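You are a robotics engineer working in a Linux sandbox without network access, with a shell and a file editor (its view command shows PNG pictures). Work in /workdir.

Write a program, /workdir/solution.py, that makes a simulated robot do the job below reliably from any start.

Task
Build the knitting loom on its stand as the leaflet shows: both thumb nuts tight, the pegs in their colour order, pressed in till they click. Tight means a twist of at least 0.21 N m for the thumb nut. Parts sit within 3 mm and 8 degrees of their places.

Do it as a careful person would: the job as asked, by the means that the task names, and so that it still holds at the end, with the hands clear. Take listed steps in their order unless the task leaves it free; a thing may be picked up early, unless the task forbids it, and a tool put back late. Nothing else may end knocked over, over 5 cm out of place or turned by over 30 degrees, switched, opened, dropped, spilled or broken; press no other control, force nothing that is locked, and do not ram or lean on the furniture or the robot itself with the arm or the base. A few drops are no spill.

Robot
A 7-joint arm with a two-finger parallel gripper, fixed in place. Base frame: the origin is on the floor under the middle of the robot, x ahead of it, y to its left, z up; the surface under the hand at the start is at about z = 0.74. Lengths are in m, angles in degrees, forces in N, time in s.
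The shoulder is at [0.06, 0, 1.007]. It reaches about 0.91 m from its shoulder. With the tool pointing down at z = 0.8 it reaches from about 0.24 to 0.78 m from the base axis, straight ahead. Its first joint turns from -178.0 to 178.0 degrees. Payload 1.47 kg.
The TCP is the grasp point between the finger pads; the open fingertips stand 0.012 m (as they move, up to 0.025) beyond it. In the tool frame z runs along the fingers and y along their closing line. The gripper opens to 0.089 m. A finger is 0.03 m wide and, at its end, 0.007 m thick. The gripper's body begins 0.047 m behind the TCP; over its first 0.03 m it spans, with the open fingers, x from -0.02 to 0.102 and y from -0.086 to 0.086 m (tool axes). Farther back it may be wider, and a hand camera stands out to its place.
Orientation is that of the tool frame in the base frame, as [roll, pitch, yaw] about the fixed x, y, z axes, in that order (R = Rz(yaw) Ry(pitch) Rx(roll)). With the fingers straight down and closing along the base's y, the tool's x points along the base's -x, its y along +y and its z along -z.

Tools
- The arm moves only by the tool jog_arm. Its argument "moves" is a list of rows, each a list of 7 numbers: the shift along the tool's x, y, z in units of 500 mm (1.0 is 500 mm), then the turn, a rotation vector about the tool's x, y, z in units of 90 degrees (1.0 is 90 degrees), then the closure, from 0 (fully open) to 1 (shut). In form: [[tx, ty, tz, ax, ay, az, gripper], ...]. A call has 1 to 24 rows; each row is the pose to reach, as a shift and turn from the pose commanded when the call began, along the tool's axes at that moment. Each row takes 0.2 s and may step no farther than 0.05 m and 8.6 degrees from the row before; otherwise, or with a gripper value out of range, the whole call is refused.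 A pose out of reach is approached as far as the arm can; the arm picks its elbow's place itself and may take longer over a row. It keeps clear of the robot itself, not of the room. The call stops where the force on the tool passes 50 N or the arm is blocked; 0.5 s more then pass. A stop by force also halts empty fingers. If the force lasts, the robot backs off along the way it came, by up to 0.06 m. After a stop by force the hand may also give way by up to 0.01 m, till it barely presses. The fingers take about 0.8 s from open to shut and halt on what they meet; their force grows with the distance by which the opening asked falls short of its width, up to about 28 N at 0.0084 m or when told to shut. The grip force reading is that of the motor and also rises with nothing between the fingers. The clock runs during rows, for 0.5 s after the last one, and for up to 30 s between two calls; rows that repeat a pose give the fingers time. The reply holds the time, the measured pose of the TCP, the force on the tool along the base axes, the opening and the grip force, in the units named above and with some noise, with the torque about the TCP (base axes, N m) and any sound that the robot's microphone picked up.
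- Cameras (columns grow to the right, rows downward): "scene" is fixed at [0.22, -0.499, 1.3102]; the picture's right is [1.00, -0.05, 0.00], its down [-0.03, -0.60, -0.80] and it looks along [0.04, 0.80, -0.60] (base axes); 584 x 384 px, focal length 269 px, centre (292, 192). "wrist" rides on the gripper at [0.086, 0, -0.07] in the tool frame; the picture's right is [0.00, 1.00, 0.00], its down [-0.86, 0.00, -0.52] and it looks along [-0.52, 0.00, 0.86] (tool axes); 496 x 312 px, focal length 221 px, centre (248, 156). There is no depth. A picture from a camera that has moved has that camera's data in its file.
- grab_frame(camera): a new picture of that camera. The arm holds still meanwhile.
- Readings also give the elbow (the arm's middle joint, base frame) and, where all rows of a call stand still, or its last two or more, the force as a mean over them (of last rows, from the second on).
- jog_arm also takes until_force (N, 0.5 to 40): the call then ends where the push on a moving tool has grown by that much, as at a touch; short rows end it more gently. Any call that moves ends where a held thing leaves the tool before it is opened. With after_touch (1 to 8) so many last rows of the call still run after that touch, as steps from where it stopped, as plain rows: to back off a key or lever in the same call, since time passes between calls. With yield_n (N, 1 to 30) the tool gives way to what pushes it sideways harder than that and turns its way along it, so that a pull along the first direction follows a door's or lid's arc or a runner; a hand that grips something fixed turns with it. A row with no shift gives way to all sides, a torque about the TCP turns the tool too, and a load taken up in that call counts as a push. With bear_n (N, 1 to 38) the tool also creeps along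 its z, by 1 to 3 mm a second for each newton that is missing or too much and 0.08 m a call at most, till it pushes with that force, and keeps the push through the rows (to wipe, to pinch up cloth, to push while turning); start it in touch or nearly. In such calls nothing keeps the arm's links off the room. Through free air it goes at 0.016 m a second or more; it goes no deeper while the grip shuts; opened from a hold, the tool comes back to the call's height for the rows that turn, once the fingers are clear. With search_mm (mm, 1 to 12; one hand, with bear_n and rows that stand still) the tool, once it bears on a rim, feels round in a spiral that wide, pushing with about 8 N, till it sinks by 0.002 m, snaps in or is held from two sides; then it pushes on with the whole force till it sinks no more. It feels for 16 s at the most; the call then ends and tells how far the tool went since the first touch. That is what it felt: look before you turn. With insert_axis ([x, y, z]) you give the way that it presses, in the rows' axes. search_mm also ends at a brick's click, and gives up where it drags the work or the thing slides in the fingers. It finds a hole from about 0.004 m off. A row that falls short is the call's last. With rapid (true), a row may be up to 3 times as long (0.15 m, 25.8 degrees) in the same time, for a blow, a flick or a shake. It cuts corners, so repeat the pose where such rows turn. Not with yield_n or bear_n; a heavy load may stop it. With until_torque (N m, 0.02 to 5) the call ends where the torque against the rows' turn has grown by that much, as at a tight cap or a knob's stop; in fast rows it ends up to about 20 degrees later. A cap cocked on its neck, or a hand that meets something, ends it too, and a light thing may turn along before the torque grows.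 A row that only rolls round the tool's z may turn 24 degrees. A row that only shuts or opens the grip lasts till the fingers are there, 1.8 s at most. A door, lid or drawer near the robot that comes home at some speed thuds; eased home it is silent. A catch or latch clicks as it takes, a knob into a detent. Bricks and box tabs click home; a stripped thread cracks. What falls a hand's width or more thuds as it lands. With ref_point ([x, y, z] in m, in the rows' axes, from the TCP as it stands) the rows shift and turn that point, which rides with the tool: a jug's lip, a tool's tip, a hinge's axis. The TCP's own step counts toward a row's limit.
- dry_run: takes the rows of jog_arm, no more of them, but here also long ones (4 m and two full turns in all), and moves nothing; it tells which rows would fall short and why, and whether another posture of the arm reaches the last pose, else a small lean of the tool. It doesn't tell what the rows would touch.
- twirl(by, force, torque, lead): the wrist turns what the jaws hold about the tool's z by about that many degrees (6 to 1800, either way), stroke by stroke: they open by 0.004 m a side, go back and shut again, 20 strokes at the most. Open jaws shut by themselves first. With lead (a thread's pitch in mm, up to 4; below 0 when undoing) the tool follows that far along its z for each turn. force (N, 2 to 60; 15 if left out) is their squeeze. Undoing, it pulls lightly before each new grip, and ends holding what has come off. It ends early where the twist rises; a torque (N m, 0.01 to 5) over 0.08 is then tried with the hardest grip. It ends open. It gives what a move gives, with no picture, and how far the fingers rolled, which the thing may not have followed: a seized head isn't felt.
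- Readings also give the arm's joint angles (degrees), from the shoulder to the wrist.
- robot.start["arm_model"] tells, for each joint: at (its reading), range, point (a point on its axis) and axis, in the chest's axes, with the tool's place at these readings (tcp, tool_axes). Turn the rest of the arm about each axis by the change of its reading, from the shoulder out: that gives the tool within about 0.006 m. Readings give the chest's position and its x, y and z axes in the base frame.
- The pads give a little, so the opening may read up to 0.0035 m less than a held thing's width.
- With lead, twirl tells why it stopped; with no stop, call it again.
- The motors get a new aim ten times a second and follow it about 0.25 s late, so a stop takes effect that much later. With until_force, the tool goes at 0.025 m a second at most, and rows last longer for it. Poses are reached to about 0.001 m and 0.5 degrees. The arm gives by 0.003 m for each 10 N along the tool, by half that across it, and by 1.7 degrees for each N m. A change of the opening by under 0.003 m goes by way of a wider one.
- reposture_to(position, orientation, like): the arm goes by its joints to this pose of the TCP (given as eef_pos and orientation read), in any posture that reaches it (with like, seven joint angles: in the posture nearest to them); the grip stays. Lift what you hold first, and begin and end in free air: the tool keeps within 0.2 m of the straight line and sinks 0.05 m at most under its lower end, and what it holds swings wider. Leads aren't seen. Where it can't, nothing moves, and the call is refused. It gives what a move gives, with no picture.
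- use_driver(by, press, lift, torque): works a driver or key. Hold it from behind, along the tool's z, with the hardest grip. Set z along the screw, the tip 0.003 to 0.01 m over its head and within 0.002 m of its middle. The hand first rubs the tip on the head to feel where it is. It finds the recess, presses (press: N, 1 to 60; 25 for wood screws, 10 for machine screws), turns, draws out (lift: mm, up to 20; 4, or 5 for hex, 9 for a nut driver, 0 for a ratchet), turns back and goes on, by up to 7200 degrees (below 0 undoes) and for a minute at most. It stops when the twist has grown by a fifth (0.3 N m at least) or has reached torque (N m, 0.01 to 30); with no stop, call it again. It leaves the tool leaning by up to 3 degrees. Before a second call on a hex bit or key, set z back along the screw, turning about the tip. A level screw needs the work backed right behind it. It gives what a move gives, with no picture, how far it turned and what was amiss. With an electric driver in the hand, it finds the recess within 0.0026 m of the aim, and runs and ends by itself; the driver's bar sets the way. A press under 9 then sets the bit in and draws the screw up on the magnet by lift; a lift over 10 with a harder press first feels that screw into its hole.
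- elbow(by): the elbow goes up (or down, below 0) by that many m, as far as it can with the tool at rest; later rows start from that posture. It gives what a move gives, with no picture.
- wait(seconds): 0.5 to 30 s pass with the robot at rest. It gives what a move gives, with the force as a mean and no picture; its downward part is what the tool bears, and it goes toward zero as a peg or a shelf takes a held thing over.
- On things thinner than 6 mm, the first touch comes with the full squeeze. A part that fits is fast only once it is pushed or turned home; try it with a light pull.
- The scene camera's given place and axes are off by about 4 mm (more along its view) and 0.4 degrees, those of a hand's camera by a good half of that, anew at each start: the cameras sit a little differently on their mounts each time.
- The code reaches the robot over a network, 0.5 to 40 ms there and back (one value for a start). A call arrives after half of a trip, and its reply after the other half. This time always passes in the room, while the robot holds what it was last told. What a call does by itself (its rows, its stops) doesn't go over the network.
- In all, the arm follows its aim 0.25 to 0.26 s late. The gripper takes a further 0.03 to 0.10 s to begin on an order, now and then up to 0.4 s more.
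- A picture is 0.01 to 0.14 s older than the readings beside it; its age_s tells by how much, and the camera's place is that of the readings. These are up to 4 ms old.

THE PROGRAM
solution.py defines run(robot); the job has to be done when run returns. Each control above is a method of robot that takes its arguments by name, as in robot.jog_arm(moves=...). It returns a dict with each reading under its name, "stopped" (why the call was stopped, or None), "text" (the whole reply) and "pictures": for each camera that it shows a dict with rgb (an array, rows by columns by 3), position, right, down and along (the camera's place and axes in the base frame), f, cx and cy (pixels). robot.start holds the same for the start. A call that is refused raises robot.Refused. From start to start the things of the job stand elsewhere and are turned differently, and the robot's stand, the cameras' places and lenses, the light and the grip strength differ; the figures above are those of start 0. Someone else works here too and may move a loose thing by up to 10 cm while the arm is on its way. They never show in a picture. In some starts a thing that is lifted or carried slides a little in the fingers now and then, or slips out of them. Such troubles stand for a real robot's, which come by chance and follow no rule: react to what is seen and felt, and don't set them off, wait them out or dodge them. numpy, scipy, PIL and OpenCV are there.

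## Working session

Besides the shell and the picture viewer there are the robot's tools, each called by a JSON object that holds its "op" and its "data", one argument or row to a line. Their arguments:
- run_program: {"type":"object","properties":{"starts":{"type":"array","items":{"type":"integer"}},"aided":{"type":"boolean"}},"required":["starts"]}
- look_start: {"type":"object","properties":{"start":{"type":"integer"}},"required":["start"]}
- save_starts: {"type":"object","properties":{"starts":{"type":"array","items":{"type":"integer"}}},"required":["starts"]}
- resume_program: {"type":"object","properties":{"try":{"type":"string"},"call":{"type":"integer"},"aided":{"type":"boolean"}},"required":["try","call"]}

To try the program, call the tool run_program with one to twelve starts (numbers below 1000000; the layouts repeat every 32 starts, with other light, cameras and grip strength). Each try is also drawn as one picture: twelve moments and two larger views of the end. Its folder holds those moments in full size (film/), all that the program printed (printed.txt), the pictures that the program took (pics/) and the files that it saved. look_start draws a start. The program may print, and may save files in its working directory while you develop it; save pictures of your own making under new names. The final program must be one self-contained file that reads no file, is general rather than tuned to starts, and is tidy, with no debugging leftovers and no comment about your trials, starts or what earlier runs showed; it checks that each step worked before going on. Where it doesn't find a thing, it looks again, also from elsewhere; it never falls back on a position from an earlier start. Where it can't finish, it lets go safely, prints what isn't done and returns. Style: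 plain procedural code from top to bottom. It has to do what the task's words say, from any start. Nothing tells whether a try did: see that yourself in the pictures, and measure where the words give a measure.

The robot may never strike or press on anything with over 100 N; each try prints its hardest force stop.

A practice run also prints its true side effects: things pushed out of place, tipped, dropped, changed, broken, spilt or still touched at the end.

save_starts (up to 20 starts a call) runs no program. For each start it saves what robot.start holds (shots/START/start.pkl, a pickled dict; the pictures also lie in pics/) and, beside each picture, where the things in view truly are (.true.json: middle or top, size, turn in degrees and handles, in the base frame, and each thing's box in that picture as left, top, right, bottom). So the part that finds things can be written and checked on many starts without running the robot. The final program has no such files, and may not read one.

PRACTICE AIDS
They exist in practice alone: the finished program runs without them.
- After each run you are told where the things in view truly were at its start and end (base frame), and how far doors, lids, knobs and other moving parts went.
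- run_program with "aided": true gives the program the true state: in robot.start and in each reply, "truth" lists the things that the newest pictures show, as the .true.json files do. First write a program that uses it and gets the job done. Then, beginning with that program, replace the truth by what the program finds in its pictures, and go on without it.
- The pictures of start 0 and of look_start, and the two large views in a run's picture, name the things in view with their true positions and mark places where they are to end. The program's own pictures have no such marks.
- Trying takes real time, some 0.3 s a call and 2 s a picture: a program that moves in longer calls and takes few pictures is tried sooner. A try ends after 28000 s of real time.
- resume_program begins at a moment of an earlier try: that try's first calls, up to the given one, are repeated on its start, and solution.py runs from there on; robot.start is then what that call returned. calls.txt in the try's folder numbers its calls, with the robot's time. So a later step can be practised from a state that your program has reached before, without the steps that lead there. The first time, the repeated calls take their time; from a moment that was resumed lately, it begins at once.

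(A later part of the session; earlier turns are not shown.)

```bash
cd /workdir && cat src/f_find.py
```

```text
# ---------------------------------------------------------------- finding the parts

def chroma(rgb):
    """Log red over green, and log green over blue."""
    return -np.diff(np.log(rgb + 6))


def balance_white(views):
    bare = placed(ROOM["board"], grid(np.arange(0.33, 0.5, 0.01), np.arange(-0.15, 0.3, 0.01), [0]))
    seen = [sample(view["rgb"], project(view, bare[shows(view, bare)])) for view in views]
    ROOM["white"] = np.median(chroma(np.vstack(seen)), 0)


def ramp(value, low, high):
    return np.clip((value - low) / (high - low), 0, 1).astype(np.float32)


def prepared(view):
    """The view from its true place, with a soft mask for each of the kit's colours."""
    rgb = cv2.GaussianBlur(view["rgb"], None, 0.5) * np.exp([-ROOM["white"][0], 0, ROOM["white"][1]]).astype(np.float32)
    red, yellow = np.moveaxis(chroma(rgb), -1, 0)
    gold = ramp(yellow - 1.2 * np.abs(red), 0.17, 0.31)
    ruddy = ramp(red - 0.75 * yellow, -0.01, 0.05)
    cores = {"pink": ramp(red - 1.5 * yellow, 0.09, 0.25), "teal": ramp(-red, 0.07, 0.22), "yellow": gold,
             "wood": ramp(yellow, 0.14, 0.24) * (1 - ruddy) * (1 - gold),
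             "brown": ramp(red, 0.12, 0.20) * ramp(yellow, 0.03, 0.10) * ruddy}
    r, g, b = np.moveaxis(rgb, -1, 0)
    masks = {}
    for name, strength in (("pink", r - g), ("teal", g - r), ("yellow", r - b), ("wood", r - b), ("brown", r - g)):
        # An edge lies where the colour has half its strength, whatever the brightness behind it.
        edge = ramp(strength / np.maximum(cv2.dilate(strength, np.ones((5, 5))), 4), 0.25, 0.7)
        others = np.minimum(sum(core for other, core in cores.items() if other != name), 1)
        masks[name] = np.minimum(edge, np.maximum(cores[name], cv2.dilate(cores[name], np.ones((3, 3))) * (1 - others)))
    pixels = np.dstack(np.meshgrid(*map(np.arange, red.shape[::-1])))
    glare = cv2.dilate(ramp(view["rgb"][..., :2].min(2), 238, 250), np.ones((3, 3)))
    return dict(remounted(view, ROOM["mount"]), masks=masks, glare=glare, steep=rays(view, pixels)[..., 2] < -0.47)


def rounded(x, y, corner, heights):
    """Points around a rounded rectangle at some heights."""
    angles = np.radians(np.arange(7.5, 360, 15))
    around = np.stack([np.cos(angles), np.sin(angles)], 1)
    outline = corner * around + np.sign(around) * [x - corner, y - corner]
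    return np.array([[*point, z] for z in heights for point in outline])


@functools.lru_cache
def convex_pieces(kind):
    """A thing's shape as sets of points with convex hulls."""
    if kind in SPACE:
        return [rounded(SPACE[kind], SPACE[kind], SPACE[kind], [-0.015, 0.025])]
    if kind == "stand":
        return [rounded(0.13, 0.075, 0.035, [-0.002, -0.010])]
    if kind == "page":
        return [grid([-0.21, 0.21], [0, 0.12], [0])]
    if kind == "panel":
        return [rounded(0.13, 0.075, 0.035, [0]) * PANEL_SCALE]
    if kind == "board":
        return ([rounded(0.06, 0.012, 0, [MAT_TOP, RACK_TOP]) + [0.23, v, 0] for v in RACK_ROWS]
                + [rounded(0.003, 0.003, 0.003, [MAT_TOP, RACK_TOP]) + [side * 0.105, -0.095, 0] for side in (-1, 1)])
    if kind == "ring":
        edges = np.stack([rounded(r, r, r, [z]) for r in (0.041, 0.069) for z in (0, RING_HEIGHT)], 1)
        return ([np.vstack([edges[k - 1], edges[k]]) for k in range(24)]
                + [rounded(0.03, 0.014, 0.014, [0, RING_HEIGHT]) + [side * 0.09, 0, 0] for side in (-1, 1)])
    return [np.vstack([rounded(r, r, r, [z]) for z, r in piece]) for piece in PROFILE[kind]]


def silhouette(view, thing, corner=(0, 0), size=None, fine=1):
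    """The share of each pixel of a window that a thing covers."""
    size = size or view["open"].shape[::-1]
    image = np.zeros((size[1] * fine, size[0] * fine), np.uint8)
    for piece in convex_pieces(thing["kind"]):
        pixels = ((project(view, placed(thing, piece)) - corner + 0.5) * fine - 0.5) * 16
        if np.abs(pixels).max() < 1e5:
            cv2.fillConvexPoly(image, cv2.convexHull(np.round(pixels).astype(np.int32)), 255, shift=4)
    return cv2.resize(image, size, interpolation=cv2.INTER_AREA).astype(np.float32) / 255


def evidence(view, colour, known, corner=(0, 0), size=None):
    """A colour's mask in a window, and how much each pixel counts: little where something else may be in front."""
    size = size or view["open"].shape[::-1]
    window = np.s_[corner[1]:corner[1] + size[1], corner[0]:corner[0] + size[0]]
    masks = {name: mask[window] for name, mask in view["masks"].items()}
    other = np.minimum(sum(mask for name, mask in masks.items() if name not in (colour, "brown")), 1)
    mask, weight = masks[colour], view["open"][window] * (1 - 0.8 * other)
    if colour == "brown":
        weight = view["open"][window] * (1 - cv2.dilate(other, np.ones((3, 3))))
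    if colour == "yellow":  # In the shade, yellow takes on the colour of wood.
        mask, weight = np.minimum(mask + masks["wood"], 1), weight * (1 - 0.85 * view["glare"][window])
    for thing in known:
        if colour in (thing["colour"], "brown"):
            weight = weight * (1 - cv2.dilate(silhouette(view, thing, corner, size), np.ones((5, 5))))
        elif (colour, thing["colour"]) == ("yellow", "wood"):
            weight = weight * (1 - cv2.dilate(silhouette(view, thing, corner, size), np.ones((5, 5))) * masks["wood"])
    return mask, weight


def windows(thing, views, known, most=6):
    """For the views that show a thing best: the view, a window around it, and the evidence in there."""
    found = []
    for view in views:
        pixels = project(view, placed(thing, np.vstack(convex_pieces(thing["kind"]))))
        low = np.maximum(pixels.min(0) - 12, 0).astype(int).tolist()
        size = tuple((np.minimum(pixels.max(0) + 13, view["open"].shape[::-1]).astype(int) - low).tolist())
        if min(size) > 20 and np.linalg.norm(view["position"] - thing["p"]) < 0.45:
            worth = sample(view["open"], project(view, middle(thing) + 0.6 * (placed(thing, convex_pieces(thing["kind"])[0]) - middle(thing)))).mean()
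            found.append((worth / np.linalg.norm(view["position"] - thing["p"]), view, low, size))
    found.sort(key=lambda entry: -entry[0])
    return [(view, low, size, *evidence(view, thing["colour"], known, low, size)) for _, view, low, size in found[:most]]


def pivoted(thing, change):
    """A pose nudged about the thing's middle."""
    moved = nudged(thing, change)
    return dict(moved, p=moved["p"] + middle(thing) + change[:3] - middle(moved))


def gap_below(part, bodies):
    """How far a part hangs over what would carry it."""
    points = placed(part, np.vstack(convex_pieces(part["kind"])))
    return min(distance(body, points).min() for body in bodies)


def fit_outline(thing, seen, freedom, blurs=(2.5, 2.5, 1.2, 1.2, 0.7, 0.7), floors=()):
    """Moves a thing so that its outline meets its colour's mask, and so that it touches the floors.

    freedom holds the likely shifts (m) and turns (radians) along the base axes."""
    steps = np.array([0.0005] * 3 + [0.0005 / LENGTH.get(thing["kind"], 0.2) * 2] * 3)
    change = np.zeros(6)
    for blur in blurs:
        poses = [pivoted(thing, change + step) for step in np.vstack([np.zeros(6), np.diag(steps)])]
        normal, pull = np.diag(1.0 / np.square(freedom)), -change / np.square(freedom)
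        for view, corner, size, mask, weight in seen:
            drawn = [silhouette(view, pose, corner, size, 4) for pose in poses]
            counted = weight * cv2.dilate(drawn[0], np.ones((int(3 * blur) * 2 + 1,) * 2))
            misfits = np.array([cv2.GaussianBlur((mask - image) * counted, None, blur).ravel() for image in drawn])
            slopes = (misfits[0] - misfits[1:]) / steps[:, None]
            normal, pull = normal + 4 * slopes @ slopes.T, pull + 4 * slopes @ misfits[0]
        if floors:
            gaps = np.array([gap_below(pose, floors) for pose in poses]) / 0.00015
            slopes = (gaps[0] - gaps[1:]) / steps
            normal, pull = normal + np.outer(slopes, slopes), pull + slopes * gaps[0]
        change = change + np.clip(np.linalg.solve(normal, pull), -10 * steps, 10 * steps)
    return pivoted(thing, change)


def agreement(thing, seen):
    """How well a thing's outline and the masks agree, from 0 to 1, and in how many views' worth it shows."""
    both = either = shown = 0.0
    for view, corner, size, mask, weight in seen:
        drawn = silhouette(view, thing, corner, size, 2)
        counted = weight * cv2.dilate(drawn, np.ones((9, 9)))
        both += (np.minimum(drawn, mask) * counted).sum()
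        either += (np.maximum(drawn, mask) * counted).sum()
        pixels = project(view, placed(thing, np.vstack(convex_pieces(thing["kind"])))).astype(np.float32)
        shown += (drawn * weight).sum() / cv2.contourArea(cv2.convexHull(pixels))
    return both / max(either, 1), shown


def guess_pose(kind, colour, seed, seen):
    """The pose near a point that best covers the colour's masks, by trial."""
    rng = np.random.default_rng(0)
    length, radius = LENGTH[kind], max(r for piece in PROFILE[kind] for _, r in piece)
    heights, radii = np.vstack(PROFILE[kind]).T
    along = np.linspace(0.001, length - 0.001, 24)
    inside = np.interp(along, heights, radii)[:, None] * 0.8 * turn(UP, 137.5 * np.arange(24))[:, 0]
    inside[:, 2] = along - length / 2
    axes = rng.normal(size=(1500, 3)) * np.repeat([[1, 1, 1], [1, 1, 0.05], [0, 0, 1]], 500, 0)
    centres = seed + rng.normal(size=(1500, 3)) * 0.006
    for scatter in (1, 0.6, 0.3, 0):
        points = centres[:, None] + inside @ axes_along(axes).transpose(0, 2, 1)
        score = 0
        for view, corner, _, mask, weight in seen:
            slant = np.radians(angle(axes, seed - view["position"]))
            area = 1.6 * radius * length * np.sin(slant) + 3 * radius ** 2 * np.abs(np.cos(slant))
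            score = score + area * sample((mask - 0.5) * weight, project(view, points) - corner).mean(1)
        best = np.repeat(np.argsort(-score)[:30], 20)
        centres = centres[best] + rng.normal(size=(600, 3)) * 0.003 * scatter
        axes = unit(unit(axes[best]) + rng.normal(size=(600, 3)) * 0.2 * scatter)
    return [{"kind": kind, "colour": colour, "built": False, "p": centres[0] - axis * length / 2, "R": axes_along(axis)}
            for axis in (axes[0], -axes[0])[:1 if kind == "sleeve" else 2]]


def supports():
    """What a loose part may rest on."""
    return furniture() + [body for part in PARTS if part["kind"] == "ring" for body in part_solids(part)]


def floor_under(points):
    """The height of the table, the mat or the stand under each point."""
    heights = np.full(len(points), ROOM["board"]["p"][2])
    for body in furniture():
        if body["floor"]:
            over = distance(body, points * [1, 1, 0] + body["p"][2] * UP) < 0
            heights[over] = np.maximum(heights[over], body["p"][2] + body["half"][2])
    return heights


def settled(part, seen):
    """A part that stands on an end, for all the pictures tell, is set exactly so. Gives the part and its merit."""
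    if part["kind"] == "sleeve" and part["R"][2, 2] < 0:
        part = dict(part, p=placed(part, [0, 0, LENGTH["sleeve"]]), R=axes_along(-part["R"][:, 2]))
    options = [(part, agreement(part, seen)[0])]
    if abs(part["R"][2, 2]) > 0.75:
        upright = dict(part, p=np.array([*middle(part)[:2], floor_under(middle(part)[None])[0]]), R=np.eye(3))
        upright = fit_outline(upright, seen, [0.005, 0.005] + [1e-6] * 4, (2.0, 1.0, 0.7, 0.7))
        options.append((upright, agreement(upright, seen)[0] + 0.03))
    return max(options, key=lambda option: option[1])


def likely_points(views, layers):
    """The points over the table where most of the views show a colour."""
    board, step = ROOM["board"], 0.003
    corner, size, heights = [-0.52, -0.21], (335, 190), np.arange(0.006, 0.11, 0.007)
    total = np.zeros((len(heights), size[1], size[0], 2), np.float32)
    for view, layer in zip(views, layers):
        for k, height in enumerate(heights):
            total[k] += flatten(view, layer, board, [*corner, height], step, size)
    k, i, j = np.nonzero(total[..., 0] > 0.3 * (total[..., 1] + 0.7))
    points = placed(board, np.stack([corner[0] + step * j, corner[1] + step * i, heights[k]], 1))
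    x, _, ahead = within(ROOM["page"], points).T
    low = np.min([distance(body, points) for body in supports()], 0) < 0.045
    return points[low & ((ahead > 0.004) | (np.abs(x) > 0.21))]


def colour_layers(views, colour):
    """For each view, what speaks for a colour that no known thing explains, and what the view can tell at all."""
    layers = []
    for view in views:
        weight = evidence(view, colour, fixtures() + PARTS)[1]
        printed = silhouette(view, dict(ROOM["page"], kind="page"))
        layer = np.dstack([view["masks"][colour] * weight * (1 - 0.6 * printed), view["open"] * np.maximum(weight, 0.5)])
        layers.append(cv2.GaussianBlur(layer, None, 2) * view["steep"][..., None])
    return layers


def missing(colour):
    """The kinds of part of a colour of which fewer are known than the kit has."""
    kit = {"wood": {"sleeve": 2}, "yellow": {"peg": 4, "nut": 2}}.get(colour, {"peg": 4})
    return [kind for kind, count in kit.items() if sum(p["kind"] == kind and p["colour"] == colour for p in PARTS) < count]


def fixtures():
    return [dict(ROOM["board"], kind="board", colour="wood")]


def part_near(seed, colour, views):
    """The missing part that best explains a colour near a point, its merit, and in how many views' worth it shows."""
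    space = {"kind": "space", "colour": colour, "p": seed - 0.007 * UP, "R": np.eye(3)}
    seen = windows(space, views, fixtures() + PARTS)
    floors = [body for body in supports() if distance(body, seed[None])[0] < 0.06]
    if not seen or not floors:
        return None, 0, 0
    fits = [fit_outline(pose, seen, [0.02] * 3 + [1] * 3, (2.5, 2.0, 1.2), floors)
            for kind in missing(colour) for pose in guess_pose(kind, colour, seed, seen)]
    part = max(fits, key=lambda pose: agreement(pose, seen)[0])
    part, merit = settled(fit_outline(part, seen, [0.02] * 3 + [1] * 3, (1.2, 0.7, 0.7), floors), seen)
    doubled = any(distance(body, middle(part)[None])[0] < 0.003 for other in PARTS for body in part_solids(other))
    return part, 0 if doubled else merit, agreement(part, seen)[1]


def find_parts(views, least):
    """Adds to PARTS the missing pegs, nuts and sleeves that match the views that well. Gives the doubtful places."""
    places = []
    for colour in ("pink", "teal", "wood", "yellow"):
        if not missing(colour):
            continue
        layers = colour_layers(views, colour)
        points, doubtful = likely_points(views, layers), []
        for _ in range(12):
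            votes = sum(sample(layer, project(view, points)) for view, layer in zip(views, layers))
            share = votes[:, 0] / (votes[:, 1] + 0.7)
            if not missing(colour) or share.max(initial=0) < 0.3:
                break
            seed = points[share.argmax()]
            points = points[(share > 0.3) & (np.linalg.norm(points - seed, axis=1) > 0.012)]
            part, merit, shown = part_near(seed, colour, views)
            DEBUG.append((colour, part and part["kind"], share.max(), merit, shown, part)) #dev
            if merit > 0.8 and shown > 1.4:
                PARTS.append(part)
                layers = colour_layers(views, colour)
            elif merit > 0.4:
                doubtful.append((merit, part))
                points = points[np.linalg.norm(points - middle(part), axis=1) > 0.02]
        for _, part in sorted(doubtful, key=lambda entry: -entry[0]):
            merit, shown = agreement(part, windows(part, views, fixtures() + PARTS))
            if part["kind"] in missing(colour) and merit > least + 0.08 * (colour == "wood") and shown > 1.1:
                PARTS.append(part)
            elif missing(colour):
                places.append(middle(part))
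    return places
DEBUG=[] #dev


def ring_in_sight(view, ring):
    holes = placed(ring, PEG_HOLES)
    return (sample(view["open"], project(view, holes)) * (np.linalg.norm(holes - view["position"], axis=1) < 0.4)).any()


def fit_holes(ring, views, freedom):
    """The ring's pose from the empty peg holes in the views, and how many of them were seen."""
    start, count = ring, 0
    for tolerance in (0.008, 0.003):
        pairs = [(view, *pair_up(view, find_holes(view, ring, [0, 0, RING_HEIGHT], 0.075), ring, PEG_HOLES, tolerance))
                 for view in views if ring_in_sight(view, ring)]

        def misfit(change):
            holes = [project(view, placed(nudged(start, change), points)) - pixels for view, points, pixels in pairs]
            return np.concatenate([0.2 * change / freedom, *(x.ravel() for x in holes)])

        ring = nudged(start, least_squares(misfit, np.zeros(6), loss="soft_l1", f_scale=0.3, x_scale=freedom).x)
        count = sum(len(points) for _, points, _ in pairs)
    return ring, count


def find_ring(views):
    """Adds the loose ring to PARTS if the views show it: a circle of twelve holes with two arms."""
    board = ROOM["board"]
    best, ring = 5.5, None
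    for view in views:
        centre = within(board, on_plane(view, view["centre"], board["p"])) + [0, 0, 0.021]
        seen = on_plane(view, find_holes(view, board, centre, 0.16), placed(board, centre))
        pose, count = match_pattern(seen, PEG_HOLES, np.arange(0, 30, 3), 0.006) if len(seen) > 5 else (None, 0)
        if count > best:
            best, ring = count, dict(pose, kind="ring", colour="wood", built=False)
    if ring is None:
        return
    ring = fit_holes(ring, views, np.array([0.01] * 3 + [0.1] * 3))[0]
    options = [dict(ring, R=ring["R"] @ turn(UP, 30 * k)) for k in range(6)]
    seen = windows(dict(ring, kind="ring space"), views, fixtures())
    PARTS.append(max(options, key=lambda option: agreement(option, seen)[0]))


def fit_stand(views, freedom=0.02):
    """The stand's pose from its outline, how well that matches, and in how many views' worth it shows."""
    stand = dict(ROOM["stand"], kind="stand", colour="brown")
    for blurs in ((5, 5, 2.5), (1.2, 0.7, 0.7)):
        seen = windows(stand, views, PARTS, 4)
        stand = fit_outline(stand, seen, [freedom, freedom, 1e-6, 1e-6, 1e-6, 10 * freedom], blurs)
    return stand, *agreement(stand, seen)


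def read_leaflet(views):
    """Finds the leaflet by its view from above, and reads each hole's colour there. Tells whether it could."""
    page = page_at(0, 0.183, 0, 0)
    shifts = grid(np.arange(-0.15, 0.22, 0.003), np.arange(-0.015, 0.016, 0.005), [0]) @ ROOM["board"]["R"].T
    rims = [placed(page, PANEL_AT + rounded(0.13 + more, 0.075 + more, 0.035 + more, [0]) * PANEL_SCALE)
            for more in (-0.008, 0.008)]
    inner, outer = (sum(sample(view["masks"]["brown"], project(view, rim + shifts[:, None])).mean(1) for view in views)
                    for rim in rims)
    panel = {"kind": "panel", "colour": "brown", "p": placed(page, PANEL_AT) + shifts[(inner - outer).argmax()], "R": page["R"]}
    views = [view for view in views if sample(view["open"], project(view, placed(panel, convex_pieces("panel")[0]))).min() > 0.5]
    if not views:
        return False
    panel = fit_outline(panel, windows(panel, views, []), [0.02, 0.02, 0.002, 1e-6, 1e-6, 0.05])
    spots = placed(panel, PEG_HOLES * [PANEL_SCALE, PANEL_SCALE, 0])
    plan = np.full(12, "yellow")
    for colour in ("pink", "teal"):
        strength = np.mean([sample(cv2.blur(view["masks"][colour], (3, 3)), project(view, spots)) for view in views], 0)
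        order = np.argsort(-strength)
        DEBUG.append(strength[order[3:5]]) #dev
        if strength[order[3]] < 2 * strength[order[4]] + 0.05:
            return False
        plan[order[:4]] = colour
    ROOM.update(plan=plan.tolist(), page={"p": placed(panel, -PANEL_AT), "R": panel["R"], "doubt": 0.003})
    return True
```

```bash
cd /workdir && cat src/h_plan.py
```

```text
# ---------------------------------------------------------------- planning

def pad_point(lean, bite):
    """Where a leaning part's axis passes, from the middle of the fingertips, if a pad's corner goes bite beyond it."""
    side, ahead = -np.sign(lean) * np.cos(np.radians(lean)).round(6), abs(np.sin(np.radians(lean)))
    inset = bite / (abs(side) + ahead)
    return np.array([np.sign(side) * (PAD_HALF - inset), 0, -inset])


@functools.lru_cache
def holds(kind, fine=False):
    """Ways to hold a part: its pose in the tool's axes, the grip's width, and a cost."""
    if kind == "ring":
        poses = [(turn([0, 1, 0], 180) @ turn(UP, 90 * side - around), side, around)
                 for around in (90, 75, 105, 60, 120) for side in (-1, 1)]
        return [{"p": np.array([0, -0.055 * side, reach_of_tips(0.031) + 0.002]), "R": R, "width": 0.031,
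                 "span": 0.036, "lean": 0, "cost": abs(around - 90)} for R, side, around in poses]
    along = np.arange(0, LENGTH[kind], 0.0005)
    radii = np.interp(along, *np.vstack(PROFILE[kind]).T)
    span = 2 * radii.max()
    found = [{"p": (reach_of_tips(span) + height) * UP, "R": turn([0, 1, 0], 180), "width": span, "span": span,
              "lean": 0, "cost": 8 * k} for k, height in enumerate(TIPS_AT[kind])]
    heights = np.arange(0.012, LENGTH[kind] - 0.003, 0.002) if fine else GRIP_AT[kind]
    grips = [(lean, pad_point(lean, bite), height) for lean in LEANS for bite in (0.009, 0.0045) for height in heights]
    if kind == "nut":
        grips += [(lean, np.array([x, 0, -0.0035]), 0.0095) for lean in [0, *LEANS] for x in (0, -0.008, 0.008)]
    for lean, point, height in grips:
        R = turn([0, 1, 0], 180 + lean)
        x, _, z = (point + np.outer(along - height, R[:, 2])).T
        inside = np.minimum(PAD_HALF - np.abs(x), -z)
        surely, maybe = (radii[inside > margin].max(initial=0) for margin in (0.0015, -0.0015))
        if surely > 0.37 * span and maybe - surely < 0.0002:
            contact = 0.0005 * np.sum((inside > 0) & (radii > surely - 0.0002))
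            cost = 15 + 0.2 * min(abs(lean), 180 - abs(lean)) + 1500 * max(0.015 - contact, 0)
            found.append({"p": point + reach_of_tips(2 * surely) * UP - height * R[:, 2], "R": R, "width": 2 * surely,
                          "span": span, "lean": lean, "cost": cost})
    for lean, side in itertools.product((45, 60, 90, 120, 135), (-1, 1)):  # by both ends, as the part lies
        R = turn([0, 1, 0], 90 + lean) @ axes_along([0, side, 0.05 * (kind == "peg")])
        point = pad_point(lean, 0.3 * span) + reach_of_tips(LENGTH[kind]) * UP
        found.append({"p": point - LENGTH[kind] / 2 * R[:, 2], "R": R, "width": LENGTH[kind], "span": LENGTH[kind],
                      "lean": 90, "cost": 70})
    return found


def symmetries(part):
    """The sets of axes that leave a part as it is."""
    if part["kind"] == "ring":
        return part["R"] @ turn(UP, [0, 180])
    axes = ROOM["stand"]["R"] if part["R"][2, 2] > 0.99999 else axes_along(part["R"][:, 2])
    axes = axes @ turn(UP, np.arange(0, 360, 15))
    return np.vstack([axes, axes @ turn([1, 0, 0], 180)]) if part["kind"] == "sleeve" else axes


def failed_at(p, R):
    """Which of some tool poses are much like one that has failed."""
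    alike = np.zeros(len(p), bool)
    for place, axes in ROOM.get("failed", []):
        alike |= (np.linalg.norm(p - place, axis=1) < 0.004) & ((R * axes).sum((1, 2)) > 2.96)
    return alike


def stances(part, options, bodies, gap):
    """For each hold, the best pose for the hand to take or leave a part in, with a free way in from above."""
    turns, rise = symmetries(part), part.get("rise", 0.06)
    which = np.repeat(np.arange(len(options)), len(turns))
    R = np.vstack([turns @ hold["R"].T for hold in options])
    centres = np.array([middle(dict(hold, kind=part["kind"])) for hold in options])
    p = middle(part) - np.einsum("nij,nj->ni", R, centres[which])
    way = unit(UP - R[:, :, 1] * R[:, 2:, 1])
    spans = np.array([hold["span"] for hold in options]).round(3)[which]
    wrist = np.linalg.norm(p - 0.25 * R[:, :, 2] - ARM["points"][0], axis=1)
    room = np.where((R[:, 2, 2] < -0.3) & (np.abs(R[:, 2, 1]) < 0.55) & (wrist < WRIST_REACH), 0.008, 0.0)
    room[failed_at(p, R)] = 0
    for span, lift in itertools.product(np.unique(spans), (0, 0.01, 0.025, rise)):
        shape = hand(round(span + gap, 3)) + [0, 0, reach_of_tips(span) - reach_of_tips(span + gap), 0]
        k = np.flatnonzero((spans == span) & (room > 0.15 * gap))
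        if len(k):
            room[k] = np.minimum(room[k], clearance(spread(shape, p[k] + lift * way[k], R[k]), bodies, 0.008))
    k = np.flatnonzero(room > 0.15 * gap)
    best = [{"cost": np.inf}] * len(options)
    if len(k) == 0:
        return best
    low, fine = posture(p[k], R[k])
    high, also = solve(p[k] + rise * way[k], R[k], low, 6)
    fine &= also & (np.abs(high - low).max(1) < 45) & (arm_clearance(low, hand(0.02)[-8:], bodies) > 0.008)
    costs = (0.3 * np.maximum(awkwardness(low), awkwardness(high)) + 4000 * (0.008 - room[k])
             + 1.2 * angle(way[k], UP) + 0.03 * np.abs(high - NOW["q"]).max(1))
    for i, j in zip(np.flatnonzero(fine), k[fine]):
        if costs[i] < best[which[j]]["cost"]:
            best[which[j]] = {"cost": costs[i], "p": p[j], "R": R[j], "way": rise * way[j], "q": high[i],
                              "hold": options[which[j]], "opening": spans[j] + gap}
    return best


def loom_places(kind, colour):
    """Where the parts of a kind and colour belong. "entry" is how far over its seat a part meets the rod or hole."""
    stand, sleeve = ROOM["stand"], LENGTH["sleeve"]
    if kind == "peg":
        ring = next((part for part in PARTS if part["kind"] == "ring" and part["built"]), loom_places("ring", "wood")[0])
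        entry, points = PIN_DEPTH, placed(ring, PEG_HOLES[np.array(ROOM["plan"]) == colour] - PIN_DEPTH * UP)
    else:
        height = {"sleeve": 0, "ring": sleeve, "nut": sleeve + RING_HEIGHT}[kind]
        offsets = [0] if kind == "ring" else [-ROD_OFFSET, ROD_OFFSET]
        entry, points = ROD_LENGTH - height, placed(stand, [[offset, 0, height] for offset in offsets])
    return [{"kind": kind, "colour": colour, "built": True, "p": p, "R": stand["R"], "entry": entry,
             "rise": 0.055 if kind == "peg" else entry + 0.015, "number": k} for k, p in enumerate(points)]


def vacant(kind, colour):
    return [place for place in loom_places(kind, colour) if not any(
        part["built"] and part["kind"] == kind and np.linalg.norm(part["p"] - place["p"]) < 0.012 for part in PARTS)]


def loose(kind=None, colour=None):
    return [part for part in PARTS if not part["built"] and kind in (None, part["kind"]) and colour in (None, part["colour"])]


def room_around(points, bodies):
    return clearance(balls(points, 0)[:, None], bodies, 0.08)


def rack_places(part):
    """The handiest free holes in the racks, where a peg can be stood up."""
    points = placed(ROOM["board"], RACK_HOLES)
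    room = room_around(points, [body for other in PARTS for body in part_solids(other)])
    worth = room - 0.3 * np.abs(np.linalg.norm(points - ARM["points"][0], axis=1) - 0.55)
    return [dict(part, p=points[k] - PIN_DEPTH * UP, R=np.eye(3), entry=PIN_DEPTH)
            for k in np.argsort(-worth) if room[k] > 0.012][:5] * (part["kind"] == "peg")


def rest_places(part):
    """Poses, standing and lying, for a part on the two roomiest level spots."""
    size = 0.125 if part["kind"] == "ring" else 0.035
    points = placed(ROOM["board"], grid(np.arange(-0.42, 0.43, 0.02), np.arange(-0.11, 0.14, 0.02), [0]))
    points[:, 2] = floor_under(points)
    rims = (points[:, None] + min(size, 0.06) * turn(UP, np.arange(0, 360, 45))[:, 0]).reshape(-1, 3)
    level = np.abs(floor_under(rims) - rims[:, 2]).reshape(-1, 8).max(1) < 0.001
    bodies = [body for body in obstacles(NOW["held"] and part) if body["p"][2] + body["half"][2] > ROOM["board"]["p"][2] + 0.015]
    room = clearance(balls(points + 0.01 * UP, size)[:, None], bodies, 0.06)
    worth = room - 0.2 * np.abs(np.linalg.norm(points - ARM["points"][0], axis=1) - 0.55)
    worth[~level | (room < 0)] = -np.inf
    places = []
    for _ in range(2):
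        spot, out = points[worth.argmax()], outward(points[worth.argmax()])
        if worth.max() == -np.inf:
            break
        worth[np.linalg.norm(points - spot, axis=1) < 0.07] = -np.inf
        if part["kind"] != "peg":
            places.append(dict(part, p=spot, R=axes_along(UP) if part["kind"] != "ring" else part["R"], entry=0))
        if part["kind"] != "ring":
            centre = spot + np.vstack(PROFILE[part["kind"]])[:, 1].max() * UP
            places += [dict(part, p=centre - axis * LENGTH[part["kind"]] / 2, R=axes_along(axis), entry=0)
                       for axis in turn(UP, 45 * (len(places) > 0) + np.arange(0, 360, 90)) @ out]
    return places


def lies_flat(part):
    rim = part["p"] + 0.014 * turn(UP, np.arange(0, 360, 45))[:, 0]
    return part["R"][2, 2] > 0.999 and np.abs(floor_under(rim) - part["p"][2]).max() < 0.002


def place_costs(places, options):
    """What it costs to leave or take a part at each of the places with each of the holds."""
    costs = np.zeros((len(places), len(options)))
    for place, row in zip(places, costs):
        row += [stance["cost"] for stance in stances(place, options, obstacles(), LEAVE_GAP)]
        if place["built"]:
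            row += [LEAN_COST[place["kind"]] if hold["lean"] else 0 for hold in options]
        elif place["R"][2, 2] < 0.5:
            row += 30
    return costs


def can_take(part, bodies, gap, fine=False):
    return min(stance["cost"] for stance in stances(part, holds(part["kind"], fine), bodies, gap)) < np.inf


def plan(parts, goals):
    """The first move of the cheapest chain that brings one of the parts to a goal, by way of rests if need be."""
    kind, best = parts[0]["kind"], None
    for tier, gap in enumerate((WIDE_GAP, WIDE_GAP, NARROW_GAP)):
        options = [hold for hold in holds(kind) if hold["lean"] == 0 or tier > 0]
        if tier == 2:
            usable = [stance for part in parts for stance in stances(part, holds(kind, True), obstacles(part), gap)]
            options += [stance["hold"] for stance in sorted(usable, key=lambda s: s["cost"])[:30] if "hold" in stance]
        takes = [stances(part, options, obstacles(part), gap) for part in parts]
        extra = np.array([hold["cost"] for hold in options]) + MOVE_COST
        first = np.array([[stance["cost"] for stance in row] for row in takes]) + extra + 4000 * (WIDE_GAP - gap)
        if first.min() == np.inf or not goals:
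            continue
        places, costs = [], np.zeros((0, len(options)))
        for stage, more in enumerate((goals, rack_places(parts[0]), rest_places(parts[0]))[:3 if tier else 1]):
            places, costs = places + more, np.vstack([costs, place_costs(more, options)])
            ahead = np.r_[np.zeros(len(goals)), np.full(len(places) - len(goals), np.inf)]
            for _ in range(2):
                ahead = np.minimum(ahead, (costs + extra + (costs + ahead[:, None]).min(0)).min(1))
            totals = first[:, None] + costs + ahead[:, None]
            for part, total in zip(parts, totals):
                if kind == "nut" and goals[0]["built"] and not lies_flat(part):
                    total[:len(goals)] = np.inf
            i, j, k = np.unravel_index(totals.argmin(), totals.shape)
            if totals.min() < (best["cost"] if best else np.inf):
                best = {"cost": totals.min(), "part": parts[i], "take": takes[i][k], "goal": places[j]}
            if best and best["cost"] < GOOD_ENOUGH * (1, 1.6, 3)[stage]:
                return best
    return best


def sweep_of(shape, points, R):
    return spread(shape, points, np.tile(R, (len(points), 1, 1)))


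def push_path(part, spot, way, length, bodies):
    """How the nearly shut fingers can shove a spot of a part that far along a level way, or None."""
    shape, best = hand(PUSH_OPENING), None
    floor = floor_under(middle(part)[None])[0]
    raised = max(floor + 0.0015, ROOM["board"]["p"][2] + MAT_TOP + 0.001)
    stands = {(lean, level) for lean in (0, 8, -8, 25, 45, -45) for level in (floor + 0.0015, raised)}
    stands |= {(lean, floor + more) for lean, more in ((0, 0.0077), (12, 0.0052), (25, 0.0033), (45, 0.003), (-45, 0.003))}
    for (lean, level), side in itertools.product(sorted(stands), (0, 180)):
        R = np.stack([way, np.cross(UP, way), UP], 1) @ turn([0, 1, 0], 180 - lean) @ turn(UP, side)
        p = np.r_[spot[:2], level - (shape[:, :3] @ R[2] - shape[:, 3]).min()]
        backs = np.arange(0.10, -0.06, -0.001)
        touching = clearance(sweep_of(shape, p - np.outer(backs, way), R), part_solids(part), 0.002) < 0.0005
        if not touching.any():
            continue
        aside = np.arange(-0.009, 0.01, 0.001)
        starts = p - (backs[touching.argmax()] + 0.003) * way + np.outer(aside, R[:, 1])
        steps = np.vstack([np.outer([0.06, 0.03, 0.01], UP), np.outer(np.linspace(0, length + 0.004, 10), way)])
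        path = sweep_of(shape, (starts[:, None] + steps).reshape(-1, 3), R)
        room = np.minimum(clearance(path, bodies, 0.006).reshape(len(starts), -1).min(1),
                          clearance(path[3::len(steps)], part_solids(part), 0.006) + 0.0015)
        k = (room - 0.1 * np.abs(aside)).argmax()
        if room[k] < 0.002 or failed_at(starts[k][None], R[None])[0]:
            continue
        q, fine = posture(starts[k] + steps[[0, 3, -1]], np.tile(R, (3, 1, 1)))
        cost = abs(lean) + 5000 * (level - floor - room[k]) + 0.3 * awkwardness(q).max() + 600 * length
        if fine.all() and np.ptp(q, axis=0).max() < 60 and (best is None or cost < best["cost"]):
            best = {"cost": cost, "part": part, "p": starts[k], "R": R, "q": q[0], "shift": steps[-1],
                    "swept": path[k * len(steps):(k + 1) * len(steps)]}
    return best


def shoved(part, share, shift):
    """Where a part comes to lie if shoved at that share of its length: an end swings round the other one."""
    if share == 0.5:
        return dict(part, p=part["p"] + shift)
    length = LENGTH[part["kind"]]
    axis = unit(part["R"][:, 2] * length * (2 * share - 1) + shift) * np.sign(share - 0.5)
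    return dict(part, p=placed(part, [0, 0, share * length]) + shift - share * length * axis, R=axes_along(axis))


def plan_push(part, bodies, later):
    """The best straight push past the bodies toward where a part can be gripped amid the later ones, or None."""
    yaws = np.r_[bearing(ROOM["board"]["R"][:, 0]) + np.arange(0, 360, 45), bearing(part["R"][:, 2]) + np.arange(0, 360, 90)]
    slim, pushes = part_balls(part) * [1, 1, 1, 0.6], []
    for shares in ([0.5], [0.15, 0.85])[:1 if part["kind"] in ("ring", "nut") else 2]:
        for share, way in itertools.product(shares, turn(UP, yaws)[:, :, 0]):
            spot = part["p"] + 2 * share * (middle(part) - part["p"])
            lengths = np.arange(0, 0.17, 0.01) if share == 0.5 else np.arange(0, 0.04, 0.005)
            poses = [shoved(part, share, length * way) for length in lengths]
            gaps = clearance(spread(slim, *(np.array([pose[key] for pose in poses]) for key in "pR")), bodies)
            free = np.minimum.accumulate(gaps) > min(gaps[0], 0) - 0.001
            free &= within(ROOM["board"], spot + np.outer(lengths, way))[:, 1] > -0.135
            if not free[2] or push_path(part, spot, way, lengths[2], bodies) is None:
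                continue
            first = next((k for k in range(1, free.sum()) if can_take(poses[k], later, WIDE_GAP, share != 0.5)), None)
            for done in (1, 0.6, 0.3) if first else ():
                push = push_path(part, spot, way, done * lengths[min(first + 1, free.sum() - 1)], bodies)
                if push:
                    pushes.append(dict(push, cost=push["cost"] + 200 * (1 - done)))
                    break
        if pushes:
            return min(pushes, key=lambda push: push["cost"])


def plan_aside(part, swept):
    """A move that takes a part to a rest out of the way of some balls, or None."""
    rests = [place for place in rack_places(part) + rest_places(part)
             if clearance(swept, part_solids(place)).min() > 0.012]
    return plan([part], rests)


def plan_freeing(part, later):
    """A push or a move of a neighbour that helps to get at a part, or None."""
    fixed = obstacles(*loose())
    stance = min(stances(part, holds(part["kind"], True), later, NARROW_GAP), key=lambda stance: stance["cost"])
    if "hold" in stance:
        swept = sweep_of(hand(round(stance["opening"], 3)), stance["p"] + np.outer([0, 0.2, 0.5, 1], stance["way"]), stance["R"])
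    else:
        push = plan_push(part, obstacles(part), later)
        if push:
            return push
        push = plan_push(part, fixed, later)
        if push is None:
            return None
        lane = sweep_of(part_balls(part), part["p"] + np.outer(np.linspace(0, 1, 13), push["shift"]), part["R"])
        swept = np.concatenate([push["swept"], lane], 1)
    others = [other for other in loose() if other is not part]
    for gap, k in sorted((clearance(swept, part_solids(other)).min(), k) for k, other in enumerate(others)):
        move = gap < 0.01 and (plan_aside(others[k], swept) or plan_push(others[k], obstacles(others[k]), later))
        if move:
            return move
```

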